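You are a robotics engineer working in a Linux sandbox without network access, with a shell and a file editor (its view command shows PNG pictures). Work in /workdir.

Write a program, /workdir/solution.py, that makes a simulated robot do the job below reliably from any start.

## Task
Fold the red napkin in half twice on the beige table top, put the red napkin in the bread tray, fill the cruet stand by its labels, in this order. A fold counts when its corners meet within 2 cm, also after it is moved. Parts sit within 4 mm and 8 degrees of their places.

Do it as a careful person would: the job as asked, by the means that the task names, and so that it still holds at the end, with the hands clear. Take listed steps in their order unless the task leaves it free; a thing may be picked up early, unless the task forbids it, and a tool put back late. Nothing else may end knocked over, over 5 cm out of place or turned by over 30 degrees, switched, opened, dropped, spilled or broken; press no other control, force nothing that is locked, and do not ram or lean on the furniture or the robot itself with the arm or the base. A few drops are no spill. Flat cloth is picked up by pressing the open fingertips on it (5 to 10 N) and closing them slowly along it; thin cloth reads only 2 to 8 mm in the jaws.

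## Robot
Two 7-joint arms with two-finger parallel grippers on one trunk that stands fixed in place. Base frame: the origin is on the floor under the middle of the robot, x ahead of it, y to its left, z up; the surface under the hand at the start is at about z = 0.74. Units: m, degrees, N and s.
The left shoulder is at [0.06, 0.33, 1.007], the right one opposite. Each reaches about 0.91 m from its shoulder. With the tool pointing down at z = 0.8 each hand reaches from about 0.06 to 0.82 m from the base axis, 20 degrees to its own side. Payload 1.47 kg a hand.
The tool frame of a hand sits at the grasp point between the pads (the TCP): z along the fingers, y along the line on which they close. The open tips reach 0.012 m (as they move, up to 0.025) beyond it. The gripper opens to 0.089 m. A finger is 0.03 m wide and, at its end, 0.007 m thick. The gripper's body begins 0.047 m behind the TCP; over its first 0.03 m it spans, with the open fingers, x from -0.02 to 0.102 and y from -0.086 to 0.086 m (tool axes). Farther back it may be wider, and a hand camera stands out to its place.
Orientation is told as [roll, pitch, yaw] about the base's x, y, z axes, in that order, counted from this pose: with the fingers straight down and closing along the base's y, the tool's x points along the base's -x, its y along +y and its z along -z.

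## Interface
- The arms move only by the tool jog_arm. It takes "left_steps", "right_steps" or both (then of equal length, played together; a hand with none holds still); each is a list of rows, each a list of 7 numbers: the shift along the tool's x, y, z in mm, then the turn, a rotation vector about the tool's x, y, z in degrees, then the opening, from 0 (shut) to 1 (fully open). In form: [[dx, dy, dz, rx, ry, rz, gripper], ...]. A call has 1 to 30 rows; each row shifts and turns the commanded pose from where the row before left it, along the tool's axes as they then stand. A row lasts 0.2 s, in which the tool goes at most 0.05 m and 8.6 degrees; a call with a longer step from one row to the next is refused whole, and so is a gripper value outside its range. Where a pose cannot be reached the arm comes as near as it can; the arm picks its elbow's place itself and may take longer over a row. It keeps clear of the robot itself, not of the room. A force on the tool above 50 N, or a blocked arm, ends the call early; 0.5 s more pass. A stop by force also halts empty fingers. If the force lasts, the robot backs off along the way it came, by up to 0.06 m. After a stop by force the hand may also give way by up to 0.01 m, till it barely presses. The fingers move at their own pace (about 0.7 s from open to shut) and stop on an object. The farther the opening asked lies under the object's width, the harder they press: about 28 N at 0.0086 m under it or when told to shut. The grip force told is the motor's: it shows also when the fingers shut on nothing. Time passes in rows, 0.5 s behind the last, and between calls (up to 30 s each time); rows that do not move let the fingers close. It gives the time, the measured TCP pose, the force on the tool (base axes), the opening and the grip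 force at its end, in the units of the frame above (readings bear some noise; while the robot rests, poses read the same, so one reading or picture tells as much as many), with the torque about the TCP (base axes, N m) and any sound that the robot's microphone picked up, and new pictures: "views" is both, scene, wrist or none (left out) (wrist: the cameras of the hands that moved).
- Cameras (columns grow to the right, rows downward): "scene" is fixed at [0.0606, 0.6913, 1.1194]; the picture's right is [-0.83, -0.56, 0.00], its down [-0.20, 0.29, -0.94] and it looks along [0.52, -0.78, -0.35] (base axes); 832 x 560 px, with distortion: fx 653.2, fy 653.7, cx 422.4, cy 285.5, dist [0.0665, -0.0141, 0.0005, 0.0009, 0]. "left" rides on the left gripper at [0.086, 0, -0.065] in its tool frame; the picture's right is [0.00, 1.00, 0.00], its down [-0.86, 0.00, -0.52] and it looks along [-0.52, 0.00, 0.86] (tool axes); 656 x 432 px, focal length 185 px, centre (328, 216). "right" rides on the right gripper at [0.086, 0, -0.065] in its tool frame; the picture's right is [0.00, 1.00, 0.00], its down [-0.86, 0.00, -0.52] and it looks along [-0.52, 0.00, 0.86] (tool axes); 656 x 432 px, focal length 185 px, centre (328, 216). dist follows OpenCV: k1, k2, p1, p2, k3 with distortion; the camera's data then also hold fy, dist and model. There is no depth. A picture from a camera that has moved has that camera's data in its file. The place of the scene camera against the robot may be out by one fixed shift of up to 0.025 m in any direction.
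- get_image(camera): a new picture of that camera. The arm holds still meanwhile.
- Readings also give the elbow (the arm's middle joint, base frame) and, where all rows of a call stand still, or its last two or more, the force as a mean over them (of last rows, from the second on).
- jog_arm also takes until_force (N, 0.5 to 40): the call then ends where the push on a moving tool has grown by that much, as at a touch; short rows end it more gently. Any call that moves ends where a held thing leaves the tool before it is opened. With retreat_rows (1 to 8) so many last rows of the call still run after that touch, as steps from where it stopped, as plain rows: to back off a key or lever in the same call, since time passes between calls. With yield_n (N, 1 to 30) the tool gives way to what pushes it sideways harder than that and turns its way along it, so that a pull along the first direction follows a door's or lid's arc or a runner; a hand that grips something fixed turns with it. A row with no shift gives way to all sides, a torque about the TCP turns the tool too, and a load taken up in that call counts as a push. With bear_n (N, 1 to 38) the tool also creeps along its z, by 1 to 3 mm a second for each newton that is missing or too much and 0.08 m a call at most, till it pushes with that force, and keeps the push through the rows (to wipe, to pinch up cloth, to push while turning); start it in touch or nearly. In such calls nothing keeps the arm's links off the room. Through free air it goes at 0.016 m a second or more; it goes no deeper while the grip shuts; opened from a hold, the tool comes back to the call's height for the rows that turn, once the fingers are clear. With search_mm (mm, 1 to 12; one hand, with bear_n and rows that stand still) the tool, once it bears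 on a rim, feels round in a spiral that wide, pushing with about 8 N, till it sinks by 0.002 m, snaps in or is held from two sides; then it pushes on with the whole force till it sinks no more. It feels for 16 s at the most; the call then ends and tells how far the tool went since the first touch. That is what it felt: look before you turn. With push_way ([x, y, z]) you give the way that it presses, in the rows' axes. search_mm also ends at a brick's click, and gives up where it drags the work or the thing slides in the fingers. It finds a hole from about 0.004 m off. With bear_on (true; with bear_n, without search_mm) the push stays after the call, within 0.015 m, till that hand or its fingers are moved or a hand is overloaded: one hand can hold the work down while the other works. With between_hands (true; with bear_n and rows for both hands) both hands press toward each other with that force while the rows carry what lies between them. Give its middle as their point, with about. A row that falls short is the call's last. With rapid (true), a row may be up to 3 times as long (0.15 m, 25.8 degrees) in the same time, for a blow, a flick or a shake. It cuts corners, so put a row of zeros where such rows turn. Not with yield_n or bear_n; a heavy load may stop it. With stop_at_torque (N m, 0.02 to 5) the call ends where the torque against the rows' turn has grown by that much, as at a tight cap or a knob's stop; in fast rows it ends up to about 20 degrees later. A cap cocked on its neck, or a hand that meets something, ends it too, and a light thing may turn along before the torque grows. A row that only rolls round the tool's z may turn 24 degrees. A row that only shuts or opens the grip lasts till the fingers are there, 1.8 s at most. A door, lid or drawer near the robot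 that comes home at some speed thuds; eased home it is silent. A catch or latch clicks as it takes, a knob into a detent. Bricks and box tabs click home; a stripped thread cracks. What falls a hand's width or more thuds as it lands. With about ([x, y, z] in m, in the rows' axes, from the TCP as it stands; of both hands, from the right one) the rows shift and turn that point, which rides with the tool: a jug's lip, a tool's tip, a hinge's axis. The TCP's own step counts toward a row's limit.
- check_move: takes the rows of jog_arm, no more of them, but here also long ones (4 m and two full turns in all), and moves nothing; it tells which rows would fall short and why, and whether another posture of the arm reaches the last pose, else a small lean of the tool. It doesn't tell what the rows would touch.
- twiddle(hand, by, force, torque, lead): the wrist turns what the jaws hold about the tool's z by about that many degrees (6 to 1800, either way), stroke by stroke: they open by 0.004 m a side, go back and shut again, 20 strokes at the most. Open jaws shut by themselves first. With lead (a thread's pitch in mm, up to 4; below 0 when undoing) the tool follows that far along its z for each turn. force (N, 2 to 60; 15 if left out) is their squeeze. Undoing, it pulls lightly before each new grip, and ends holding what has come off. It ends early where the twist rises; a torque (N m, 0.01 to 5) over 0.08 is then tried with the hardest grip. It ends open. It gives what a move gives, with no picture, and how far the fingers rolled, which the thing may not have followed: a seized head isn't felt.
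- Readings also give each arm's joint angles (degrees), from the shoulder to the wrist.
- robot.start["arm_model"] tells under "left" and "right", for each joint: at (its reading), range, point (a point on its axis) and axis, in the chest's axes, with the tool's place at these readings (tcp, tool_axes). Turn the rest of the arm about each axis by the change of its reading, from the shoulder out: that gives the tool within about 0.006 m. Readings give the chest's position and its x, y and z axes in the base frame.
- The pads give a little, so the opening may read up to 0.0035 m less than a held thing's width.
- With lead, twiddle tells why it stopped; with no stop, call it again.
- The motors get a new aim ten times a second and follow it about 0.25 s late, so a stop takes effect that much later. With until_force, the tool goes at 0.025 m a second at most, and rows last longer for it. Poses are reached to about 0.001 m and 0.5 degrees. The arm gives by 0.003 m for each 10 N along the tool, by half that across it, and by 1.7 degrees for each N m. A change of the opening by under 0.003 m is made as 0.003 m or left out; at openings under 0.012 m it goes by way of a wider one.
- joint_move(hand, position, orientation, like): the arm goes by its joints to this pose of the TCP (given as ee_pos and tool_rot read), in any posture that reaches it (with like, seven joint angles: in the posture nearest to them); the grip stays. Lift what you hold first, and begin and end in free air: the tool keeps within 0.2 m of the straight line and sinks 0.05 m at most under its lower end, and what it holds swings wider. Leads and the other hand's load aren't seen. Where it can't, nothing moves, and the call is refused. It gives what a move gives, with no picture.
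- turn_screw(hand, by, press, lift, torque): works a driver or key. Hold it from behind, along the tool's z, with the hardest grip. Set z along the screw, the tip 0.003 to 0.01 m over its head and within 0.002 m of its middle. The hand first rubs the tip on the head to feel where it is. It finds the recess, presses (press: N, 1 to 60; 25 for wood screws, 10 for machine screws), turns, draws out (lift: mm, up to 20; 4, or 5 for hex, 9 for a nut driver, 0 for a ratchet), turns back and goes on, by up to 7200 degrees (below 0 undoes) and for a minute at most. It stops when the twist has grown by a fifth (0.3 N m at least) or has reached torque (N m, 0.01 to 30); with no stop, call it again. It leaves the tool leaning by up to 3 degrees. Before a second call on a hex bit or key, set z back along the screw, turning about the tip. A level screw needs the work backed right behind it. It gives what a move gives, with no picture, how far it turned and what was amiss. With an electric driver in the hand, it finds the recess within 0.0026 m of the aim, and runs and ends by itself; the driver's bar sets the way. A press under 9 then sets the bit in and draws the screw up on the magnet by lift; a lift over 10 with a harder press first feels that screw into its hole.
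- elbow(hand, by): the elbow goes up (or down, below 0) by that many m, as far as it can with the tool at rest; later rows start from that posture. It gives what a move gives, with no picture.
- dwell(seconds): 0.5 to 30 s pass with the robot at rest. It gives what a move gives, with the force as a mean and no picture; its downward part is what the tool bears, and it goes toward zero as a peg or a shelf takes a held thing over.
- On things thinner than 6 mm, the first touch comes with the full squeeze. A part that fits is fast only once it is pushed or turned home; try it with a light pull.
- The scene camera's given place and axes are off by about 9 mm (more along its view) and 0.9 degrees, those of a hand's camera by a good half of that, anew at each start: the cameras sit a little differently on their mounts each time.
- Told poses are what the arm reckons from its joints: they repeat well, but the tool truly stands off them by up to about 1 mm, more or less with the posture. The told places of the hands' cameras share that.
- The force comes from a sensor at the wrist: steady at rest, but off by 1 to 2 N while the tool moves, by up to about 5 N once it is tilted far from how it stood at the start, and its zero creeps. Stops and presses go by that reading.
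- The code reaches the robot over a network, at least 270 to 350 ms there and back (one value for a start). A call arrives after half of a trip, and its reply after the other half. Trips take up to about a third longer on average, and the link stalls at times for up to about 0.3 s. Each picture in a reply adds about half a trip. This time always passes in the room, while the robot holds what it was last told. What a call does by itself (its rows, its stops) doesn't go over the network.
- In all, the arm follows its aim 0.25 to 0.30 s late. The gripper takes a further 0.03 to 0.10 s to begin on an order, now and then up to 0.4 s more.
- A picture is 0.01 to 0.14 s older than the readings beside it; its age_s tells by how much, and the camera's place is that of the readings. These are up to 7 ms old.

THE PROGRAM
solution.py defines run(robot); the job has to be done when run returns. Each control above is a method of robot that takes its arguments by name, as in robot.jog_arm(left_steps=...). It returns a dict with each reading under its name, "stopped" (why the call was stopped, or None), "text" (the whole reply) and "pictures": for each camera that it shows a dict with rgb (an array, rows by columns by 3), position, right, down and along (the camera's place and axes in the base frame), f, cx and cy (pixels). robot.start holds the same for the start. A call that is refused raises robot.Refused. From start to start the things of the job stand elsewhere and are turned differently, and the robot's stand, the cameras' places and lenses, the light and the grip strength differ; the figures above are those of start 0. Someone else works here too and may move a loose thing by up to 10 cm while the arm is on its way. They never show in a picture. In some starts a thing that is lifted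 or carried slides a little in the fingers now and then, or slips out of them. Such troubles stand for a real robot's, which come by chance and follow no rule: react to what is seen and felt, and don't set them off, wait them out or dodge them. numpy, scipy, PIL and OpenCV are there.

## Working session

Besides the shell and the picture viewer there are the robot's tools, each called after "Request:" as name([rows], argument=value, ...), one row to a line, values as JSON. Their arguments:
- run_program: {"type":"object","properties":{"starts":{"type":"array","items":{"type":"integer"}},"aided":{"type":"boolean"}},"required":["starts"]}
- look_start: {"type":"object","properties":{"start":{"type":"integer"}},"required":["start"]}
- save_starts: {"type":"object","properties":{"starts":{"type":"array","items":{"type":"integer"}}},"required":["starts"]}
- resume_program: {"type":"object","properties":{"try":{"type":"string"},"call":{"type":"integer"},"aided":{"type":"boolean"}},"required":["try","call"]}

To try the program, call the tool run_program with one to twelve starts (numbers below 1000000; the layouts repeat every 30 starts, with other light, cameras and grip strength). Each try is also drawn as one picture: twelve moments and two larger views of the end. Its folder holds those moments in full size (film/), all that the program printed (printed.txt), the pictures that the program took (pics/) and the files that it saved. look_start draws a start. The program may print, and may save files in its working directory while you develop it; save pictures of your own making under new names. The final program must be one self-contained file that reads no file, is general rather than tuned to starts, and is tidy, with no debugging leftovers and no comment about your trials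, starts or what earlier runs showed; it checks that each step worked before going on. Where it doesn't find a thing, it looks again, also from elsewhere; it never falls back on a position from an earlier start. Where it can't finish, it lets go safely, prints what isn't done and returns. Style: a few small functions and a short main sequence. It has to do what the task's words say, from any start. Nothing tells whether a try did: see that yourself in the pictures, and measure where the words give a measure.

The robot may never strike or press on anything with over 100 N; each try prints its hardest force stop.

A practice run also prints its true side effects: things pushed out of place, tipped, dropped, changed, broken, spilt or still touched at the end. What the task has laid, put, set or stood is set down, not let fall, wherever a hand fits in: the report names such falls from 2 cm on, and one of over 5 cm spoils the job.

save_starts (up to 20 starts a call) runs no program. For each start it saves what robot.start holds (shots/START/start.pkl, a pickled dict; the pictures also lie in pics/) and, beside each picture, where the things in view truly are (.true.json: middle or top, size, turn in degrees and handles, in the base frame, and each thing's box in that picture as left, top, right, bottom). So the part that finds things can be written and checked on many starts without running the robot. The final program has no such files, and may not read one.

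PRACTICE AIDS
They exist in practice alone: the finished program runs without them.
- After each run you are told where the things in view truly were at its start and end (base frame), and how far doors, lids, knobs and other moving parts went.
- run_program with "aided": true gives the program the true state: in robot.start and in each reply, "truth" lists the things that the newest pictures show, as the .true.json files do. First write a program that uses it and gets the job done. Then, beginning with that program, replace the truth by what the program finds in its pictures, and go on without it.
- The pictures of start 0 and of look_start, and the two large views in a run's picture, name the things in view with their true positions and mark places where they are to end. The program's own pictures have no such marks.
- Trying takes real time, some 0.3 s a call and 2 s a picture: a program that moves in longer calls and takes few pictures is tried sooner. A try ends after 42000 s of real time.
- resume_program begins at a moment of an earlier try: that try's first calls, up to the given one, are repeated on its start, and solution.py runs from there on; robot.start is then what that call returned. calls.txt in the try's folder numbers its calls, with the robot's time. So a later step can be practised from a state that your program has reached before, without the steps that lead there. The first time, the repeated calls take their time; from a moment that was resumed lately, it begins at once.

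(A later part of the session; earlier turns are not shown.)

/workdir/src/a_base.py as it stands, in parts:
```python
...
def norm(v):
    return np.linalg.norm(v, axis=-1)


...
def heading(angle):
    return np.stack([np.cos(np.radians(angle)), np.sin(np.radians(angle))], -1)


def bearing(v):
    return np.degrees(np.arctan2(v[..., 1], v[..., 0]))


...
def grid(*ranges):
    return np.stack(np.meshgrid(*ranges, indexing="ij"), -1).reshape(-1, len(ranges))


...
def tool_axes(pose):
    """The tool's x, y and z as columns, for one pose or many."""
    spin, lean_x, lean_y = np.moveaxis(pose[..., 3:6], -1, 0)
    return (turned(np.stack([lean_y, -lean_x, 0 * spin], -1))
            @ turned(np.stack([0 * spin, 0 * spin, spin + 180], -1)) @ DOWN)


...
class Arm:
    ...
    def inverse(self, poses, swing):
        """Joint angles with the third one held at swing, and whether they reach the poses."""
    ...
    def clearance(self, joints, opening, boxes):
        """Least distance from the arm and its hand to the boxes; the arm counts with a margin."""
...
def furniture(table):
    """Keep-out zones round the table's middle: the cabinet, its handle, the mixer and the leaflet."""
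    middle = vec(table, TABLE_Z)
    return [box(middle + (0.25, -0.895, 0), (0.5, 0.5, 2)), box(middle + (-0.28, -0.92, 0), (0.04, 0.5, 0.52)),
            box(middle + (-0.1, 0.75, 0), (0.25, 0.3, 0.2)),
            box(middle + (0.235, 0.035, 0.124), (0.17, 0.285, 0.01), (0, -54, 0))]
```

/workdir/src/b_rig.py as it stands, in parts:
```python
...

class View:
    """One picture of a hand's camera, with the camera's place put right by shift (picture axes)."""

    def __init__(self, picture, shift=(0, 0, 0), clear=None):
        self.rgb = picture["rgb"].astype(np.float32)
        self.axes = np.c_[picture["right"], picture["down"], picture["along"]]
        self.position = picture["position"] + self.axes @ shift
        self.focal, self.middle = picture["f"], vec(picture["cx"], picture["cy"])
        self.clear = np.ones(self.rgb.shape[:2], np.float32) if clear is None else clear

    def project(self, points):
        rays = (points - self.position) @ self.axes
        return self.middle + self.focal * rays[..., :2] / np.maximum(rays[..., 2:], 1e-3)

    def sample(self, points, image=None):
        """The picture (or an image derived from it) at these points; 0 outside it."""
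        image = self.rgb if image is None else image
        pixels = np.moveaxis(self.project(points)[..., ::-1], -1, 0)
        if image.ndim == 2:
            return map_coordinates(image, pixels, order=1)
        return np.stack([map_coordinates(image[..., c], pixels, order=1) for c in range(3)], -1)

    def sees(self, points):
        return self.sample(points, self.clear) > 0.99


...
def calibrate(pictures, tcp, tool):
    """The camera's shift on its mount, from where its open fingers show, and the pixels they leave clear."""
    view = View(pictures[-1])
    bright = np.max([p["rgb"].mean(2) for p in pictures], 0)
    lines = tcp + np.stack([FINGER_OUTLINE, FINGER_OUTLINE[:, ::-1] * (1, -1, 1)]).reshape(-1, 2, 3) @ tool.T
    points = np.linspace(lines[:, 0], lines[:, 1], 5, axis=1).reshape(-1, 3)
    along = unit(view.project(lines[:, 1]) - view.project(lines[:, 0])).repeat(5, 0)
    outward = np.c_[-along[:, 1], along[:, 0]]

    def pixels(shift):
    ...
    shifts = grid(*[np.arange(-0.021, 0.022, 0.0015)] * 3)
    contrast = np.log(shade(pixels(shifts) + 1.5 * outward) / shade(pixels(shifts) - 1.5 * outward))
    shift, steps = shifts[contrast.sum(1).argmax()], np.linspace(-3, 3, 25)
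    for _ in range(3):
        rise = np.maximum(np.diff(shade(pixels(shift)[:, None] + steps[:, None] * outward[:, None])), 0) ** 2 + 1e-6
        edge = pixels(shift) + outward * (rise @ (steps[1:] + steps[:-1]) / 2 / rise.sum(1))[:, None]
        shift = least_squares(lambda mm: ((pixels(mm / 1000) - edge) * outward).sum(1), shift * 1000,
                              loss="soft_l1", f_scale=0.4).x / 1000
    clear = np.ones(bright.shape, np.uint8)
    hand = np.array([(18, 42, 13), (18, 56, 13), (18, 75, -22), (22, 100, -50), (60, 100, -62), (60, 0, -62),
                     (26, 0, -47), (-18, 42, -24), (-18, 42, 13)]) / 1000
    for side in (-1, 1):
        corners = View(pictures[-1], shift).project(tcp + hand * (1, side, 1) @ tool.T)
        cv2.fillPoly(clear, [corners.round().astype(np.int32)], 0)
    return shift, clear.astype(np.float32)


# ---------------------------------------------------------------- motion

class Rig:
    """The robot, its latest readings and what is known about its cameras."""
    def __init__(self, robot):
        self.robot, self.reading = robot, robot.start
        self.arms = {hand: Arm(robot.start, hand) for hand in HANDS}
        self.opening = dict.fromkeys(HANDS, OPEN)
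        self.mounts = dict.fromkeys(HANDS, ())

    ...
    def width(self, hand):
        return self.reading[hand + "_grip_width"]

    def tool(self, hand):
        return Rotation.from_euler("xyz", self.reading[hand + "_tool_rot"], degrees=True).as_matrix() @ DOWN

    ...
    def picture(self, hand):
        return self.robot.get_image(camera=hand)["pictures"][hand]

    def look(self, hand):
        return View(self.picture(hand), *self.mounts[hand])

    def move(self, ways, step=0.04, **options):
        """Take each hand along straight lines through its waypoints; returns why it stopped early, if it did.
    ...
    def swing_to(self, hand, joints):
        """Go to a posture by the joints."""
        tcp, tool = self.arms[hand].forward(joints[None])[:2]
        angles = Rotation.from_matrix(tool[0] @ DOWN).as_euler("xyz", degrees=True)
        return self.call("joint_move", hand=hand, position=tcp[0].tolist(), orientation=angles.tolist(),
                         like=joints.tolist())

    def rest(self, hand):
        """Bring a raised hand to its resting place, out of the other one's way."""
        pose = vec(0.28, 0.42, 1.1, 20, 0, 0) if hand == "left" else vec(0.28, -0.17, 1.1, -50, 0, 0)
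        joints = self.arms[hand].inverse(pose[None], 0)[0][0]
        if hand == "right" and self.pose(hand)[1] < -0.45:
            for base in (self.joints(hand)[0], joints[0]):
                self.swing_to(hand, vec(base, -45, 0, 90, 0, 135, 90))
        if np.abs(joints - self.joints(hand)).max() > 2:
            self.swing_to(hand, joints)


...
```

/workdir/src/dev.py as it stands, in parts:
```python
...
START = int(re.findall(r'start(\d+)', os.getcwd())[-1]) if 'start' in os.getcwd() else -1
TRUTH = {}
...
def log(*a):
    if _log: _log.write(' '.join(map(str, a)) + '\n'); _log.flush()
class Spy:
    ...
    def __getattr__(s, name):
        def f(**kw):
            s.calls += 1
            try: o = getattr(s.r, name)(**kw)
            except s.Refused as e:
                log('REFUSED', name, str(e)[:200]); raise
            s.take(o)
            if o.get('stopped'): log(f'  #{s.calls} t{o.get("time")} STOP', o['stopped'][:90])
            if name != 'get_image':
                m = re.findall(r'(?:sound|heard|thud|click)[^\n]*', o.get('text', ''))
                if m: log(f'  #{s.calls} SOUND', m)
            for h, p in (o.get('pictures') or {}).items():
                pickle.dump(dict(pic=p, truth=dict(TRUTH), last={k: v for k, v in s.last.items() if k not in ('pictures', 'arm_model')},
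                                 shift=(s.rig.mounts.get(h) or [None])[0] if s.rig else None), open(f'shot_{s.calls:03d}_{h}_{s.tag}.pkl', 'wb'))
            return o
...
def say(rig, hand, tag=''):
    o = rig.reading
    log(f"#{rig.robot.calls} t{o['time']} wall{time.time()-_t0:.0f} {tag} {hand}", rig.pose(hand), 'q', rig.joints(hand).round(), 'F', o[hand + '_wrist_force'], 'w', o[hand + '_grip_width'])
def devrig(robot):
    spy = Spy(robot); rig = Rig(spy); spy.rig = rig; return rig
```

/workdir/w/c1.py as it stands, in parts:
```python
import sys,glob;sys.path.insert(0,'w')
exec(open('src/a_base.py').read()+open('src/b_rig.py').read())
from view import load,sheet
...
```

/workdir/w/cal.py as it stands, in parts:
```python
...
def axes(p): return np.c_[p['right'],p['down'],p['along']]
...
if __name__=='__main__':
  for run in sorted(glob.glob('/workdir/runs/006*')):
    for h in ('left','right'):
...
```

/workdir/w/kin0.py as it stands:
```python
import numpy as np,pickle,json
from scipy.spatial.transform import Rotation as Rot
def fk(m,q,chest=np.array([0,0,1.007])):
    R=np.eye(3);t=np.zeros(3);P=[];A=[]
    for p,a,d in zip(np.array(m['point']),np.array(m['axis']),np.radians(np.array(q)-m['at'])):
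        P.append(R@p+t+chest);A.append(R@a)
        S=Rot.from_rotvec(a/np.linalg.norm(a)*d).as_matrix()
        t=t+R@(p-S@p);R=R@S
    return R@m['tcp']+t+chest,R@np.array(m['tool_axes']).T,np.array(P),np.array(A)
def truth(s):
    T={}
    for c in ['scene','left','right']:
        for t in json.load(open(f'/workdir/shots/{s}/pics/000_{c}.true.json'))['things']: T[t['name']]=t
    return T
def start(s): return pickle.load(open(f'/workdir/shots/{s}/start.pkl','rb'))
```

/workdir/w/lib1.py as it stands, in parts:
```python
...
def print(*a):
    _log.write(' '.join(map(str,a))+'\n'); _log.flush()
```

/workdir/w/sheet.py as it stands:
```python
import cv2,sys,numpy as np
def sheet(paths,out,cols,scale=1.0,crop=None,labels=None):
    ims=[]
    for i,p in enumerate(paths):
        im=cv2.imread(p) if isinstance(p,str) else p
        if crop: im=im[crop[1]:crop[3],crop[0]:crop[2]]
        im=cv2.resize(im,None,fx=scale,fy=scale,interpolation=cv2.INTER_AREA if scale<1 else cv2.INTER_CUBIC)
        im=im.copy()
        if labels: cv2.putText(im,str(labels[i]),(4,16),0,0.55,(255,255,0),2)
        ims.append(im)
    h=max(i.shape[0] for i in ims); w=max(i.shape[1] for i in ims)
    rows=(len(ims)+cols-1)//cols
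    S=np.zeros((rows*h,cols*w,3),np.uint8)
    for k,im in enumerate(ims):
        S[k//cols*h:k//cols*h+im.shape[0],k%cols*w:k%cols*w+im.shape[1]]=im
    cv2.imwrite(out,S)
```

View /workdir/w/a.jpg

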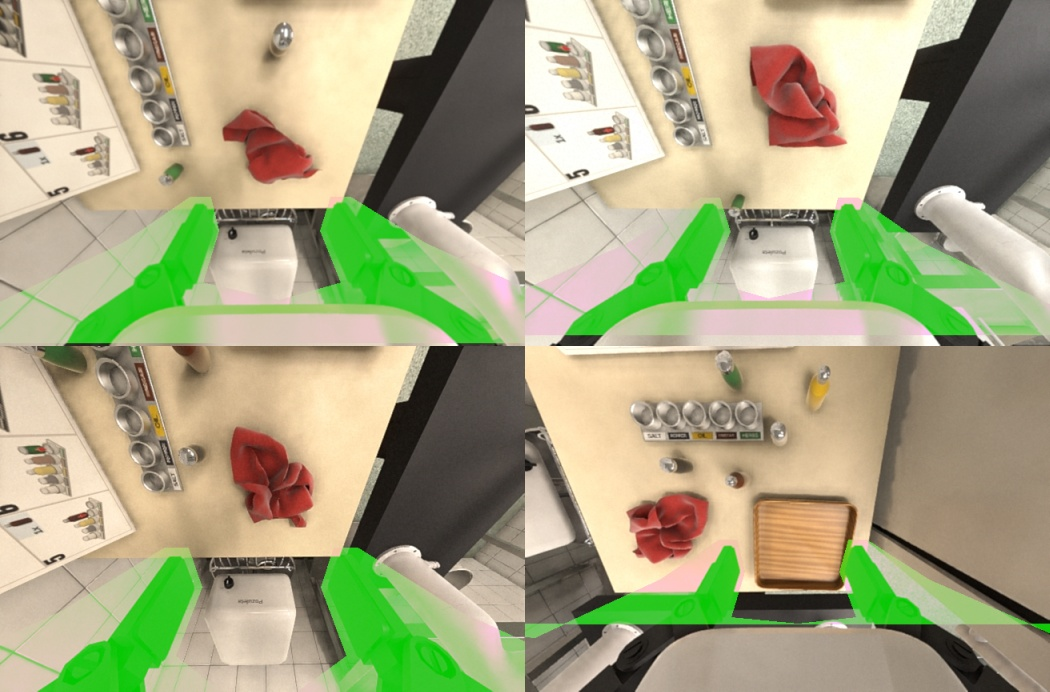

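```bash
cd /workdir; python3 - <<'E'
s=open('src/b_rig.py').read()
a=s.index('class View:'); b=s.index('    def project')
s=s[:a]+'''class View:
    """One picture of a hand's camera, whose place is put right by shift (picture axes).

    Only the rows above the fingertip, if one is given, count as seen.
    """

    def __init__(self, picture, shift=(0, 0, 0), fingertip=None):
        self.rgb = picture["rgb"].astype(np.float32)
        self.axes = np.c_[picture["right"], picture["down"], picture["along"]]
        self.position = picture["position"] + self.axes @ shift
        self.focal, self.middle = picture["f"], vec(picture["cx"], picture["cy"])
        self.last_row = len(self.rgb) - 2 if fingertip is None else self.project(fingertip)[1]

'''+s[b:]
s=s.replace('''        return self.sample(points, self.clear) > 0.99
''','''        pixels = self.project(points)
        return ((pixels > 1) & (pixels < (self.rgb.shape[1] - 2, self.last_row))).all(-1)
''')
a=s.index('    clear = np.ones(bright'); b=s.index('\n\n# ---------------------------------------------------------------- motion')
s=s[:a]+'    return shift\n'+s[b:]
s=s.replace('''from where its open fingers show, and the pixels they leave clear."""''','''from where its open fingers show in the pictures."""''')
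s=s.replace("self.mounts = dict.fromkeys(HANDS, ())","self.shifts = dict.fromkeys(HANDS, np.zeros(3))")
s=s.replace('''        return View(self.picture(hand), *self.mounts[hand])
''','''        return View(self.picture(hand), self.shifts[hand], self.fingertip(hand))

    def fingertip(self, hand):
        return self.pose(hand)[:3] + self.tool(hand) @ (0.016, 0, 0.012 if self.width(hand) > 0.085 else 0.026)
''')
open('src/b_rig.py','w').write(s)
s=open('src/dev.py').read()
s=s.replace("shift=(s.rig.mounts.get(h) or [None])[0] if s.rig else None)","shift=s.rig.shifts.get(h) if s.rig else None)")
open('src/dev.py','w').write(s)
E
cat > src/d_cruets.py <<'E'


# ---------------------------------------------------------------- cruets

SHORT, TALL, RADIUS = 0.062, 0.095, 0.016
CRUETS = {"salt": SHORT, "pepper": SHORT, "oil": TALL, "vinegar": TALL, "herbs": SHORT}
GRIP_HEIGHT, CARRY_Z, WIDE, LOOSE = 0.047, 0.93, 0.054, 0.040
PLATE = 0.004


class Scene:
    """Where things were last seen; the stand and the tray as (x, y, turn)."""

    def __init__(self, table, stand, tray, cruets):
        self.table, self.stand, self.tray, self.cruets = table, stand, tray, cruets
        self.rings = {}

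    def obstacles(self, *but):
        things = {name: box(vec(at, TABLE_Z), (0.004, 0.004, CRUETS[name] - 0.01), rounding=0.013)
                  for name, at in self.cruets.items()}
        things["stand"] = box(vec(self.stand[:2], TABLE_Z), (0.035, 0.128, 0.025), (0, 0, self.stand[2]))
        things["tray"] = box(vec(self.tray[:2], TABLE_Z), (0.1, 0.1, 0.018), (0, 0, self.tray[2]), 0.018)
        return furniture(self.table) + [thing for name, thing in things.items() if name not in but]


def hold_pose(foot, spin, tilt):
    """Hand poses that hold an upright cruet with its foot at this point."""
    pose = np.c_[np.tile(foot, (len(spin), 1)), spin, np.asarray(tilt)[..., None] * heading(spin)]
    pose[:, :3] += (0, 0, GRIP_HEIGHT) - 0.008 * tool_axes(pose)[..., 2]
    return pose


def best_hold(arm, foot, tilt, opening, boxes, start=None):
    """The roomiest way to hold a cruet there: its merit, the pose, and the posture over it."""
    offset, swing = grid(np.arange(-135, 136, 15), [0] if arm.sign > 0 else [0, -20, -40]).T
    poses = hold_pose(foot, bearing(foot[:2] - arm.shoulder[:2]) + offset, tilt)
    raised = poses.copy()
    raised[:, 2] = CARRY_Z
    (low, low_ok), (high, high_ok) = arm.inverse(poses, swing), arm.inverse(raised, swing)
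    way = np.linspace(low, high, 4)
    if start is not None:
        way = np.concatenate([way, np.linspace(start + 0 * high, high, 12)[2:]])
    room = arm.clearance(way.reshape(-1, 7), opening, boxes).reshape(len(way), -1).min(0)
    merit = np.minimum(room, 0.015) - 1e-4 * abs(tilt) - 2e-5 * np.abs(offset) - 3e-5 * np.abs(swing)
    best = np.where(low_ok & high_ok, merit, -1).argmax()
    return merit[best] if low_ok[best] and high_ok[best] else -1, poses[best], high[best]


def best_hand(rig, scene, name, source, target, in_stand):
    """Merit, hand and tilt of the best way to carry a cruet from source to target."""
    options = []
    for hand, tilt in itertools.product(HANDS, (0, 15, 28, 40)):
        arm = rig.arms[hand]
        if max(norm(source[:2] - arm.shoulder[:2]), norm(target[:2] - arm.shoulder[:2])) < 0.74 + 0.004 * tilt:
            pick = best_hold(arm, source, tilt, WIDE, scene.obstacles(name))[0]
            place = best_hold(arm, target, tilt, LOOSE, scene.obstacles(name, "stand" if in_stand else None))[0]
            options.append((min(pick, place) + 0.1 * max(pick, place), hand, tilt))
    return max(options, default=(-1, None, 0))
E
cat > w/k2.py <<'E'
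import sys;sys.path.insert(0,'w')
exec(''.join(open(f'src/{f}.py').read() for f in('a_base','b_rig','d_cruets')))
from kin0 import start,truth
import time,types
np.set_printoptions(precision=3,suppress=True,linewidth=200)
NM=dict(salt='salt cellar',pepper='pepper pot',oil='oil cruet',vinegar='vinegar cruet',herbs='herb shaker')
for s in range(30):
    o=start(s); T=truth(s); rig=Rig(types.SimpleNamespace(start=o))
    if any(k not in T for k in [*NM.values(),'beige table top']): print(s,'missing'); continue
    t=vec(T['beige table top']['top'][:2]); tr=T.get('bread tray',dict(centre=t+(-.22,-.2),yaw=0))
    sc=Scene(t,vec(t+(.052,.03),0),vec(tr['centre'][:2],tr['yaw']),{n:vec(T[k]['centre'][:2]) for n,k in NM.items()})
    out=[];t0=time.time()
    for i,n in enumerate(CRUETS):
        tg=vec(t+(.062,.13-.05*i),TABLE_Z+PLATE); src=vec(sc.cruets[n],TABLE_Z)
        m,h,tl=best_hand(rig,sc,n,src,tg,True); txt=f"{n[:3]} {m*1000:.0f}{(h or '-')[0]}{tl}"
        if m<0.004:
            mid=vec(t+(-.15,.05),TABLE_Z); m1,h1,t1=best_hand(rig,sc,n,src,mid,False); m2,h2,t2=best_hand(rig,sc,n,mid,tg,True)
            txt+=f" [{m1*1000:.0f}{(h1 or '-')[0]}{t1} {m2*1000:.0f}{(h2 or '-')[0]}{t2}]"
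        out.append(txt); sc.cruets[n]=tg[:2]
    print(s,t,' | '.join(out),round(time.time()-t0,1))
E
python3 w/k2.py
```

```text
0 [ 0.66 -0.05] sal -13r40 [-13r40 15l15] | pep 14l15 | oil 14r15 | vin 13r15 | her 11r40 3.9
1 [0.66 0.  ] sal 16l0 | pep 14l15 | oil 12r28 | vin 12r15 | her 5l28 1.6
2 [0.61 0.05] sal 13l28 | pep 15l0 | oil 13r15 | vin 11l28 | her 14l15 2.1
3 [ 0.66 -0.05] sal 15l15 | pep 12r28 | oil 14r15 | vin 13r15 | her 13r15 1.8
4 [0.66 0.  ] sal 12r28 | pep 8r40 | oil 12r28 | vin 12r15 | her 10r40 2.0
5 [ 0.71 -0.05] sal 12r28 | pep 5r40 | oil 11r40 | vin 8r28 | her 6r28 1.8
6 [ 0.66 -0.05] sal 13r28 | pep 12r28 | oil 14r15 | vin 13r15 | her 13r15 1.9
7 [ 0.66 -0.05] sal 15l15 | pep 14l15 | oil 14r15 | vin 13r15 | her 11r40 2.1
8 [ 0.66 -0.05] sal 15l15 | pep 12r28 | oil 12r28 | vin 13r15 | her 12r28 2.1
9 [0.66 0.  ] sal 13l28 | pep 10r40 | oil 12r28 | vin 12r15 | her 13r15 2.2
10 [0.66 0.  ] sal 12r28 | pep 10r40 | oil 12r28 | vin 12r15 | her 5l28 2.1
11 [ 0.61 -0.05] sal 12r28 | pep 14r15 | oil 15r0 | vin 14r0 | her 14r0 2.2
12 [ 0.71 -0.05] sal 15l15 | pep 8l40 | oil 5r28 | vin 8r28 | her 3r40 [15l15 6r28] 1.9
13 [0.56 0.  ] sal 16l0 | pep 10r15 | oil 12l28 | vin 14r0 | her 16l0 2.1
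14 [0.56 0.  ] sal 12r28 | pep 16r0 | oil 15r0 | vin 14r0 | her 16l0 2.2
15 [0.66 0.05] sal 13l28 | pep 15l0 | oil 11r40 | vin 14l15 | her 12l28 2.3
16 [0.56 0.  ] sal 15l15 | pep 16r0 | oil 13r15 | vin 14r0 | her 16l0 3.5
17 [0.71 0.05] sal 14l15 | pep 9l28 | oil 6l40 | vin 4r40 [16r0 4r40] | her -2l40 [16l0 8r40] 4.4
18 [ 0.61 -0.05] sal 14r15 | pep 15l0 | oil 11r40 | vin 14r0 | her 13r15 2.8
19 [ 0.61 -0.05] sal 8r15 | pep 14r15 | oil 13r15 | vin 14r0 | her 7r28 2.8
20 [0.56 0.  ] sal 15r15 | pep 14r15 | oil 12l28 | vin 16l0 | her 16l0 1.9
21 [0.66 0.  ] sal 1r40 [1r40 16l0] | pep 10r28 | oil 11r40 | vin 12r15 | her 13r15 2.2
22 [0.71 0.1 ] sal 13l28 | pep 12l15 | oil 9l28 | vin 7l28 | her 0l40 [16l0 3r40] 1.5
23 [0.61 0.  ] sal 15l15 | pep 12r15 | oil 14r15 | vin 14r0 | her 14l15 2.4
24 [ 0.71 -0.05] sal 15l15 | pep 8l40 | oil 10r40 | vin 8r28 | her 6r40 1.5
25 [ 0.61 -0.05] sal 13r15 | pep 15l0 | oil 15r0 | vin 11l15 | her 11r15 2.2
26 [0.66 0.  ] sal 12r28 | pep 7l40 | oil 12r28 | vin 12r15 | her 13r15 1.7
27 missing
28 [ 0.61 -0.05] sal 15r15 | pep 15l0 | oil 15r0 | vin 14r0 | her 11r40 2.6
29 [0.56 0.  ] sal 16l0 | pep 14r15 | oil 14l15 | vin 14r0 | her 16l0 2.2
```

```bash
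cd /workdir; cat > w/dv.py <<'E'
import sys,glob,pickle,re,time;sys.path.insert(0,'/workdir/w')
import os
SRC=[f for f in sorted(glob.glob('/workdir/src/[a-h]_*.py'))]
exec(''.join(open(f).read() for f in SRC))
from sheet import sheet
np.set_printoptions(precision=3,suppress=True,linewidth=200)
NM=dict(salt='salt cellar',pepper='pepper pot',oil='oil cruet',vinegar='vinegar cruet',herbs='herb shaker')
C0=np.array([.086,0,-.065]); _a=np.radians(31.1); A0=np.array([[0,1,0],[-np.cos(_a),0,-np.sin(_a)],[-np.sin(_a),0,np.cos(_a)]]).T
def load(f): return pickle.load(open(f,'rb'))
def runs(pat): return sorted(glob.glob('/workdir/runs/'+pat),key=lambda r:[int(x) for x in re.findall(r'\d+',r)])
def frame(pic):
    v=View(pic); tool=v.axes@A0.T; return v.position-tool@C0,tool
def shift_of(run,h):
    f=f'{run}/shift_{h}.npy'
    if not os.path.exists(f):
        pics=[d['pic'] for d in map(load,sorted(glob.glob(f'{run}/shot_*_{h}_*.pkl'))) if d['last'][h+'_grip_width']>.088][:6]
        np.save(f,calibrate(pics,*frame(pics[-1])))
    return np.load(f)
def view_of(f):
    d=load(f); h=f.split('/')[-1].split('_')[2]; tcp,tool=frame(d['pic']); w=d['last'][h+'_grip_width']
    v=View(d['pic'],shift_of(os.path.dirname(f),h),tcp+tool@(0.016,0,.012 if w>.085 else .026)); v.truth=d['truth']; v.last=d['last']; v.hand=h; v.tcp=tcp; v.tool=tool; v.name=f.split('start')[-1].replace('/shot','')[:-4]; return v
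def views(run,pat): return [view_of(f) for f in sorted(glob.glob(f'{run}/shot_{pat}.pkl'))]
def plane(v,o,u,w,nu,nw):
    """image with rows along w, cols along u"""
    P=o+np.arange(nw)[:,None,None]*vec(w)+np.arange(nu)[None,:,None]*vec(u); return v.sample(P)[...,::-1].clip(0,255).astype(np.uint8).copy()
E
cat > w/s1.py <<'E'
exec(open('w/dv.py').read())
ims=[];lab=[]
for run in runs('006_start[05]')+runs('006_start1[03]'):
    V=views(run,'*')
    for i in (2,7):
        v=V[i]; c=vec(v.truth['cruet stand']['centre'][:2]); r=.0004
        im=plane(v,vec(c+(.05,.14),.765),(0,-r,0),(-r,0,0),700,250)
        for k in range(-2,3): cv2.circle(im,(int((.14-k*.05)/r),int((.05-.010)/r)),int(.0205/r),(0,0,255),1)
        im2=plane(v,vec(c+(-.01,.14),.744),(0,-r,0),(-r,0,0),700,90)
        ims.append(np.vstack([im,im2]));lab.append(v.name)
sheet(ims,'w/a.jpg',2,1,labels=lab)
E
python3 w/s1.py
```

```text
(no output)
```

View /workdir/w/a.jpg

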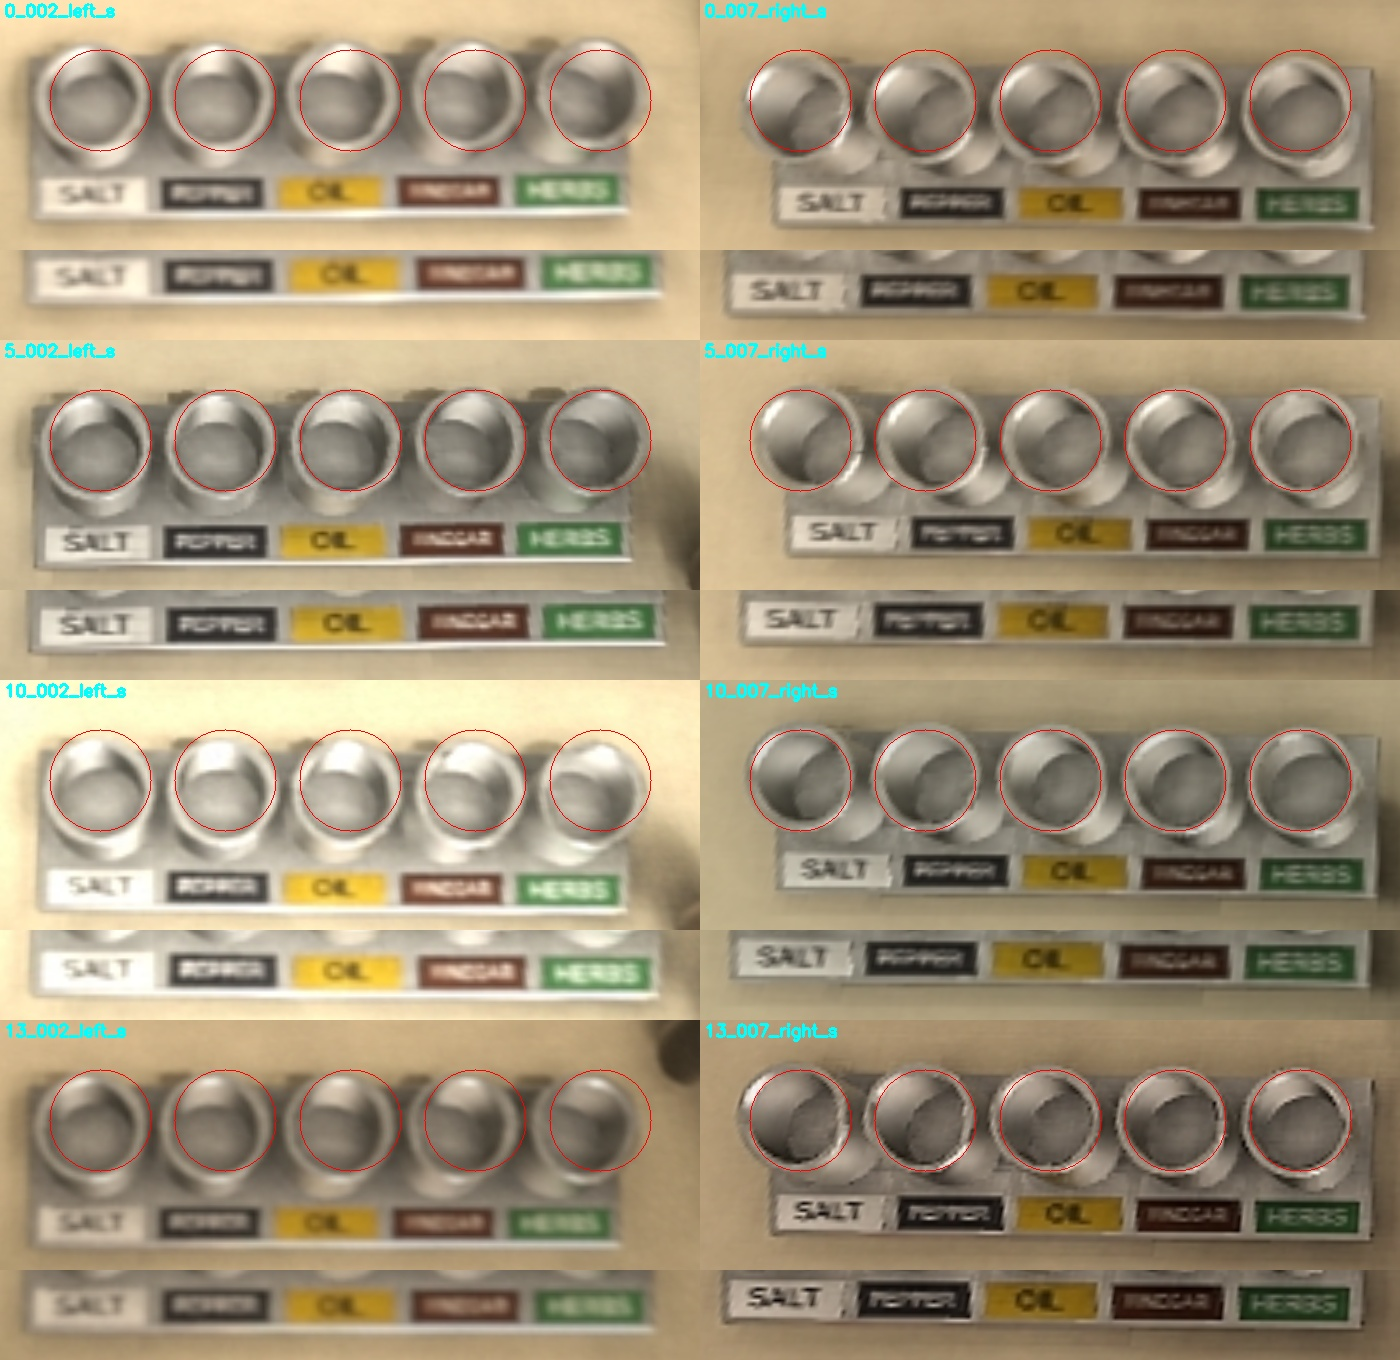

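```bash
cd /workdir; python3 - <<'E'
s=open('src/b_rig.py').read()
s=s.replace('''    def rest(self, hand):''','''    def travel(self, hand, pose, boxes=()):
        """Go to a pose through free air, with the elbow as square as the boxes allow."""
        swings = vec(0, -20, -40)
        joints, reached = self.arms[hand].inverse(np.tile(pose, (3, 1)), swings)
        room = np.minimum(self.arms[hand].clearance(joints, OPEN, boxes), 0.03) + 1e-4 * swings
        return self.swing_to(hand, joints[np.where(reached, room, -1).argmax()])

    def rest(self, hand):''')
open('src/b_rig.py','w').write(s)
E
cat > w/x1.py <<'E'
NM=dict(salt='salt cellar',pepper='pepper pot',oil='oil cruet',vinegar='vinegar cruet',herbs='herb shaker')
def tpos(n): return vec(TRUTH[NM[n]]['centre'][:2])
def tinfo(n): t=TRUTH[NM[n]]; return t['centre'],t['tilt'],t['foot_top_z']
SURVEY={'left':[(-.12,.13,1.02,90,0,15),(.0,-.03,1.0,90,0,15),(-.08,.18,1.02,0,15,0)],'right':[(-.12,-.15,1.02,-90,0,-15),(.0,-.04,1.0,-90,0,-15),(-.08,-.18,1.02,0,15,0)]}
def carry(rig,sc,n,tg,in_stand):
    spy=rig.robot
    src=vec(tpos(n),TABLE_Z); m,h,tilt=best_hand(rig,sc,n,src,tg,in_stand); arm=rig.arms[h]
    rig.rest([x for x in HANDS if x!=h][0])
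    for k in range(3):
        src=vec(tpos(n),TABLE_Z); sc.cruets[n]=src[:2]
        m1,pose,q=best_hold(arm,src,tilt,WIDE,sc.obstacles(n),rig.joints(h)); log(n,h,tilt,'merit',round(m,3),round(m1,3),'q',q.round())
        if rig.swing_to(h,q): return False
        say(rig,h,'over'); spy.tag=n+'-over'; rig.look(h)
        if norm(tpos(n)-src[:2])<.003: break
        log('MOVED',src,tpos(n))
    rig.move({h:dict(to=vec(pose[:2],TABLE_Z+CRUETS[n]+.045,pose[3:]),opening=WIDE)}); spy.tag=n+'-low'; rig.look(h)
    if norm(tpos(n)-src[:2])>.003: log('MOVED LATE',src,tpos(n)); rig.move({h:dict(z=CARRY_Z)}); return False
    if rig.move({h:dict(to=pose)},until_force=4): say(rig,h,'touch'); rig.move({h:dict(z=CARRY_Z)}); return False
    rig.move({h:dict(opening=0)}); say(rig,h,'grip'); spy.tag=n+'-grip'; rig.look(h); log(tinfo(n))
    st=rig.move({h:dict(z=CARRY_Z)},step=.025); spy.tag=n+'-held'; rig.look(h); say(rig,h,'held'); log(tinfo(n))
    if st or rig.width(h)<.02: log('LOST'); rig.move({h:dict(opening=OPEN)}); return False
    m2,pose,q=best_hold(arm,tg,tilt,LOOSE,sc.obstacles(n,'stand'),rig.joints(h)); log('place merit',round(m2,3),'q',q.round())
    st=rig.swing_to(h,q); spy.tag=n+'-above'; rig.look(h); log(tinfo(n))
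    if st or rig.width(h)<.02: log('LOST'); rig.move({h:dict(opening=OPEN)}); return False
    st=rig.move({h:dict(to=pose+(0,0,.04,0,0,0))},step=.025); spy.tag=n+'-hover'; rig.look(h); say(rig,h,'hover'); log(tinfo(n),tg)
    pose[:2]+=rig.pose(h)[:2]-tpos(n)-(pose[:2]-tg[:2])+(heading(START*77+len(n)*50)*[0,.002,.003,.004][START%4] if in_stand else 0)
    rig.move({h:dict(to=pose+(0,0,.033,0,0,0))})
    rig.move({h:dict(to=pose-(0,0,.008,0,0,0))},until_force=3,step=.003); say(rig,h,'down'); log('dz',round(rig.pose(h)[2]-pose[2],4))
    if rig.pose(h)[2]-pose[2]>.01:
        rig.move({h:dict(rows=3)},bear_n=6,search_mm=6,push_way=(rig.tool(h).T@(0,0,-1)).tolist()); say(rig,h,'search'); log(rig.reading['text'][:300]); log('dz',round(rig.pose(h)[2]-pose[2],4))
    rig.move({h:dict(opening=LOOSE)}); rig.move({h:[dict(z=CARRY_Z),dict(opening=OPEN)]},step=.025); spy.tag=n+'-done'; rig.look(h); log('END',n,tinfo(n),'err',(tpos(n)-tg[:2]).round(4))
    sc.cruets[n]=tpos(n); return True
def run(robot):
    rig=devrig(robot); spy=rig.robot
    try:
        rig.travel('left',vec(.40,.22,1.1,-90,0,0)); say(rig,'left'); spy.tag='first'; rig.look('left')
        T=vec(TRUTH['beige table top']['top'][:2]); F=furniture(T)
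        rig.rest('right'); say(rig,'right','rest'); spy.tag='survey'
        for h in HANDS:
            for p in SURVEY[h]: rig.travel(h,vec(p)+vec(T,0,0,0,0),F); rig.look(h); say(rig,h,'survey')
            rig.rest(h)
        tr=TRUTH['bread tray']; st=vec(TRUTH['cruet stand']['centre'][:2])
        sc=Scene(T,vec(st,0),vec(tr['centre'][:2],tr['yaw']),{n:tpos(n) for n in NM})
        for i,n in enumerate(CRUETS):
            for k in range(2):
                st=vec(TRUTH['cruet stand']['centre'][:2]); tg=vec(st+(.009,.1-.05*i),TABLE_Z+PLATE)
                if TRUTH[NM[n]]['tilt']>10: break
                if best_hand(rig,sc,n,vec(tpos(n),TABLE_Z),tg,True)[0]<-.02: log('NO PLAN',n); break
                if carry(rig,sc,n,tg,True): break
        for h in HANDS: rig.rest(h)
    except Exception: log(traceback.format_exc())
E
cat > mk.sh <<'E'
#!/bin/sh
cd /workdir; cat src/[a-h]_*.py src/dev.py w/$1.py > solution.py; python3 -c "import solution" && wc -l solution.py
E
chmod +x mk.sh; ./mk.sh x1
```

```text
457 solution.py
```

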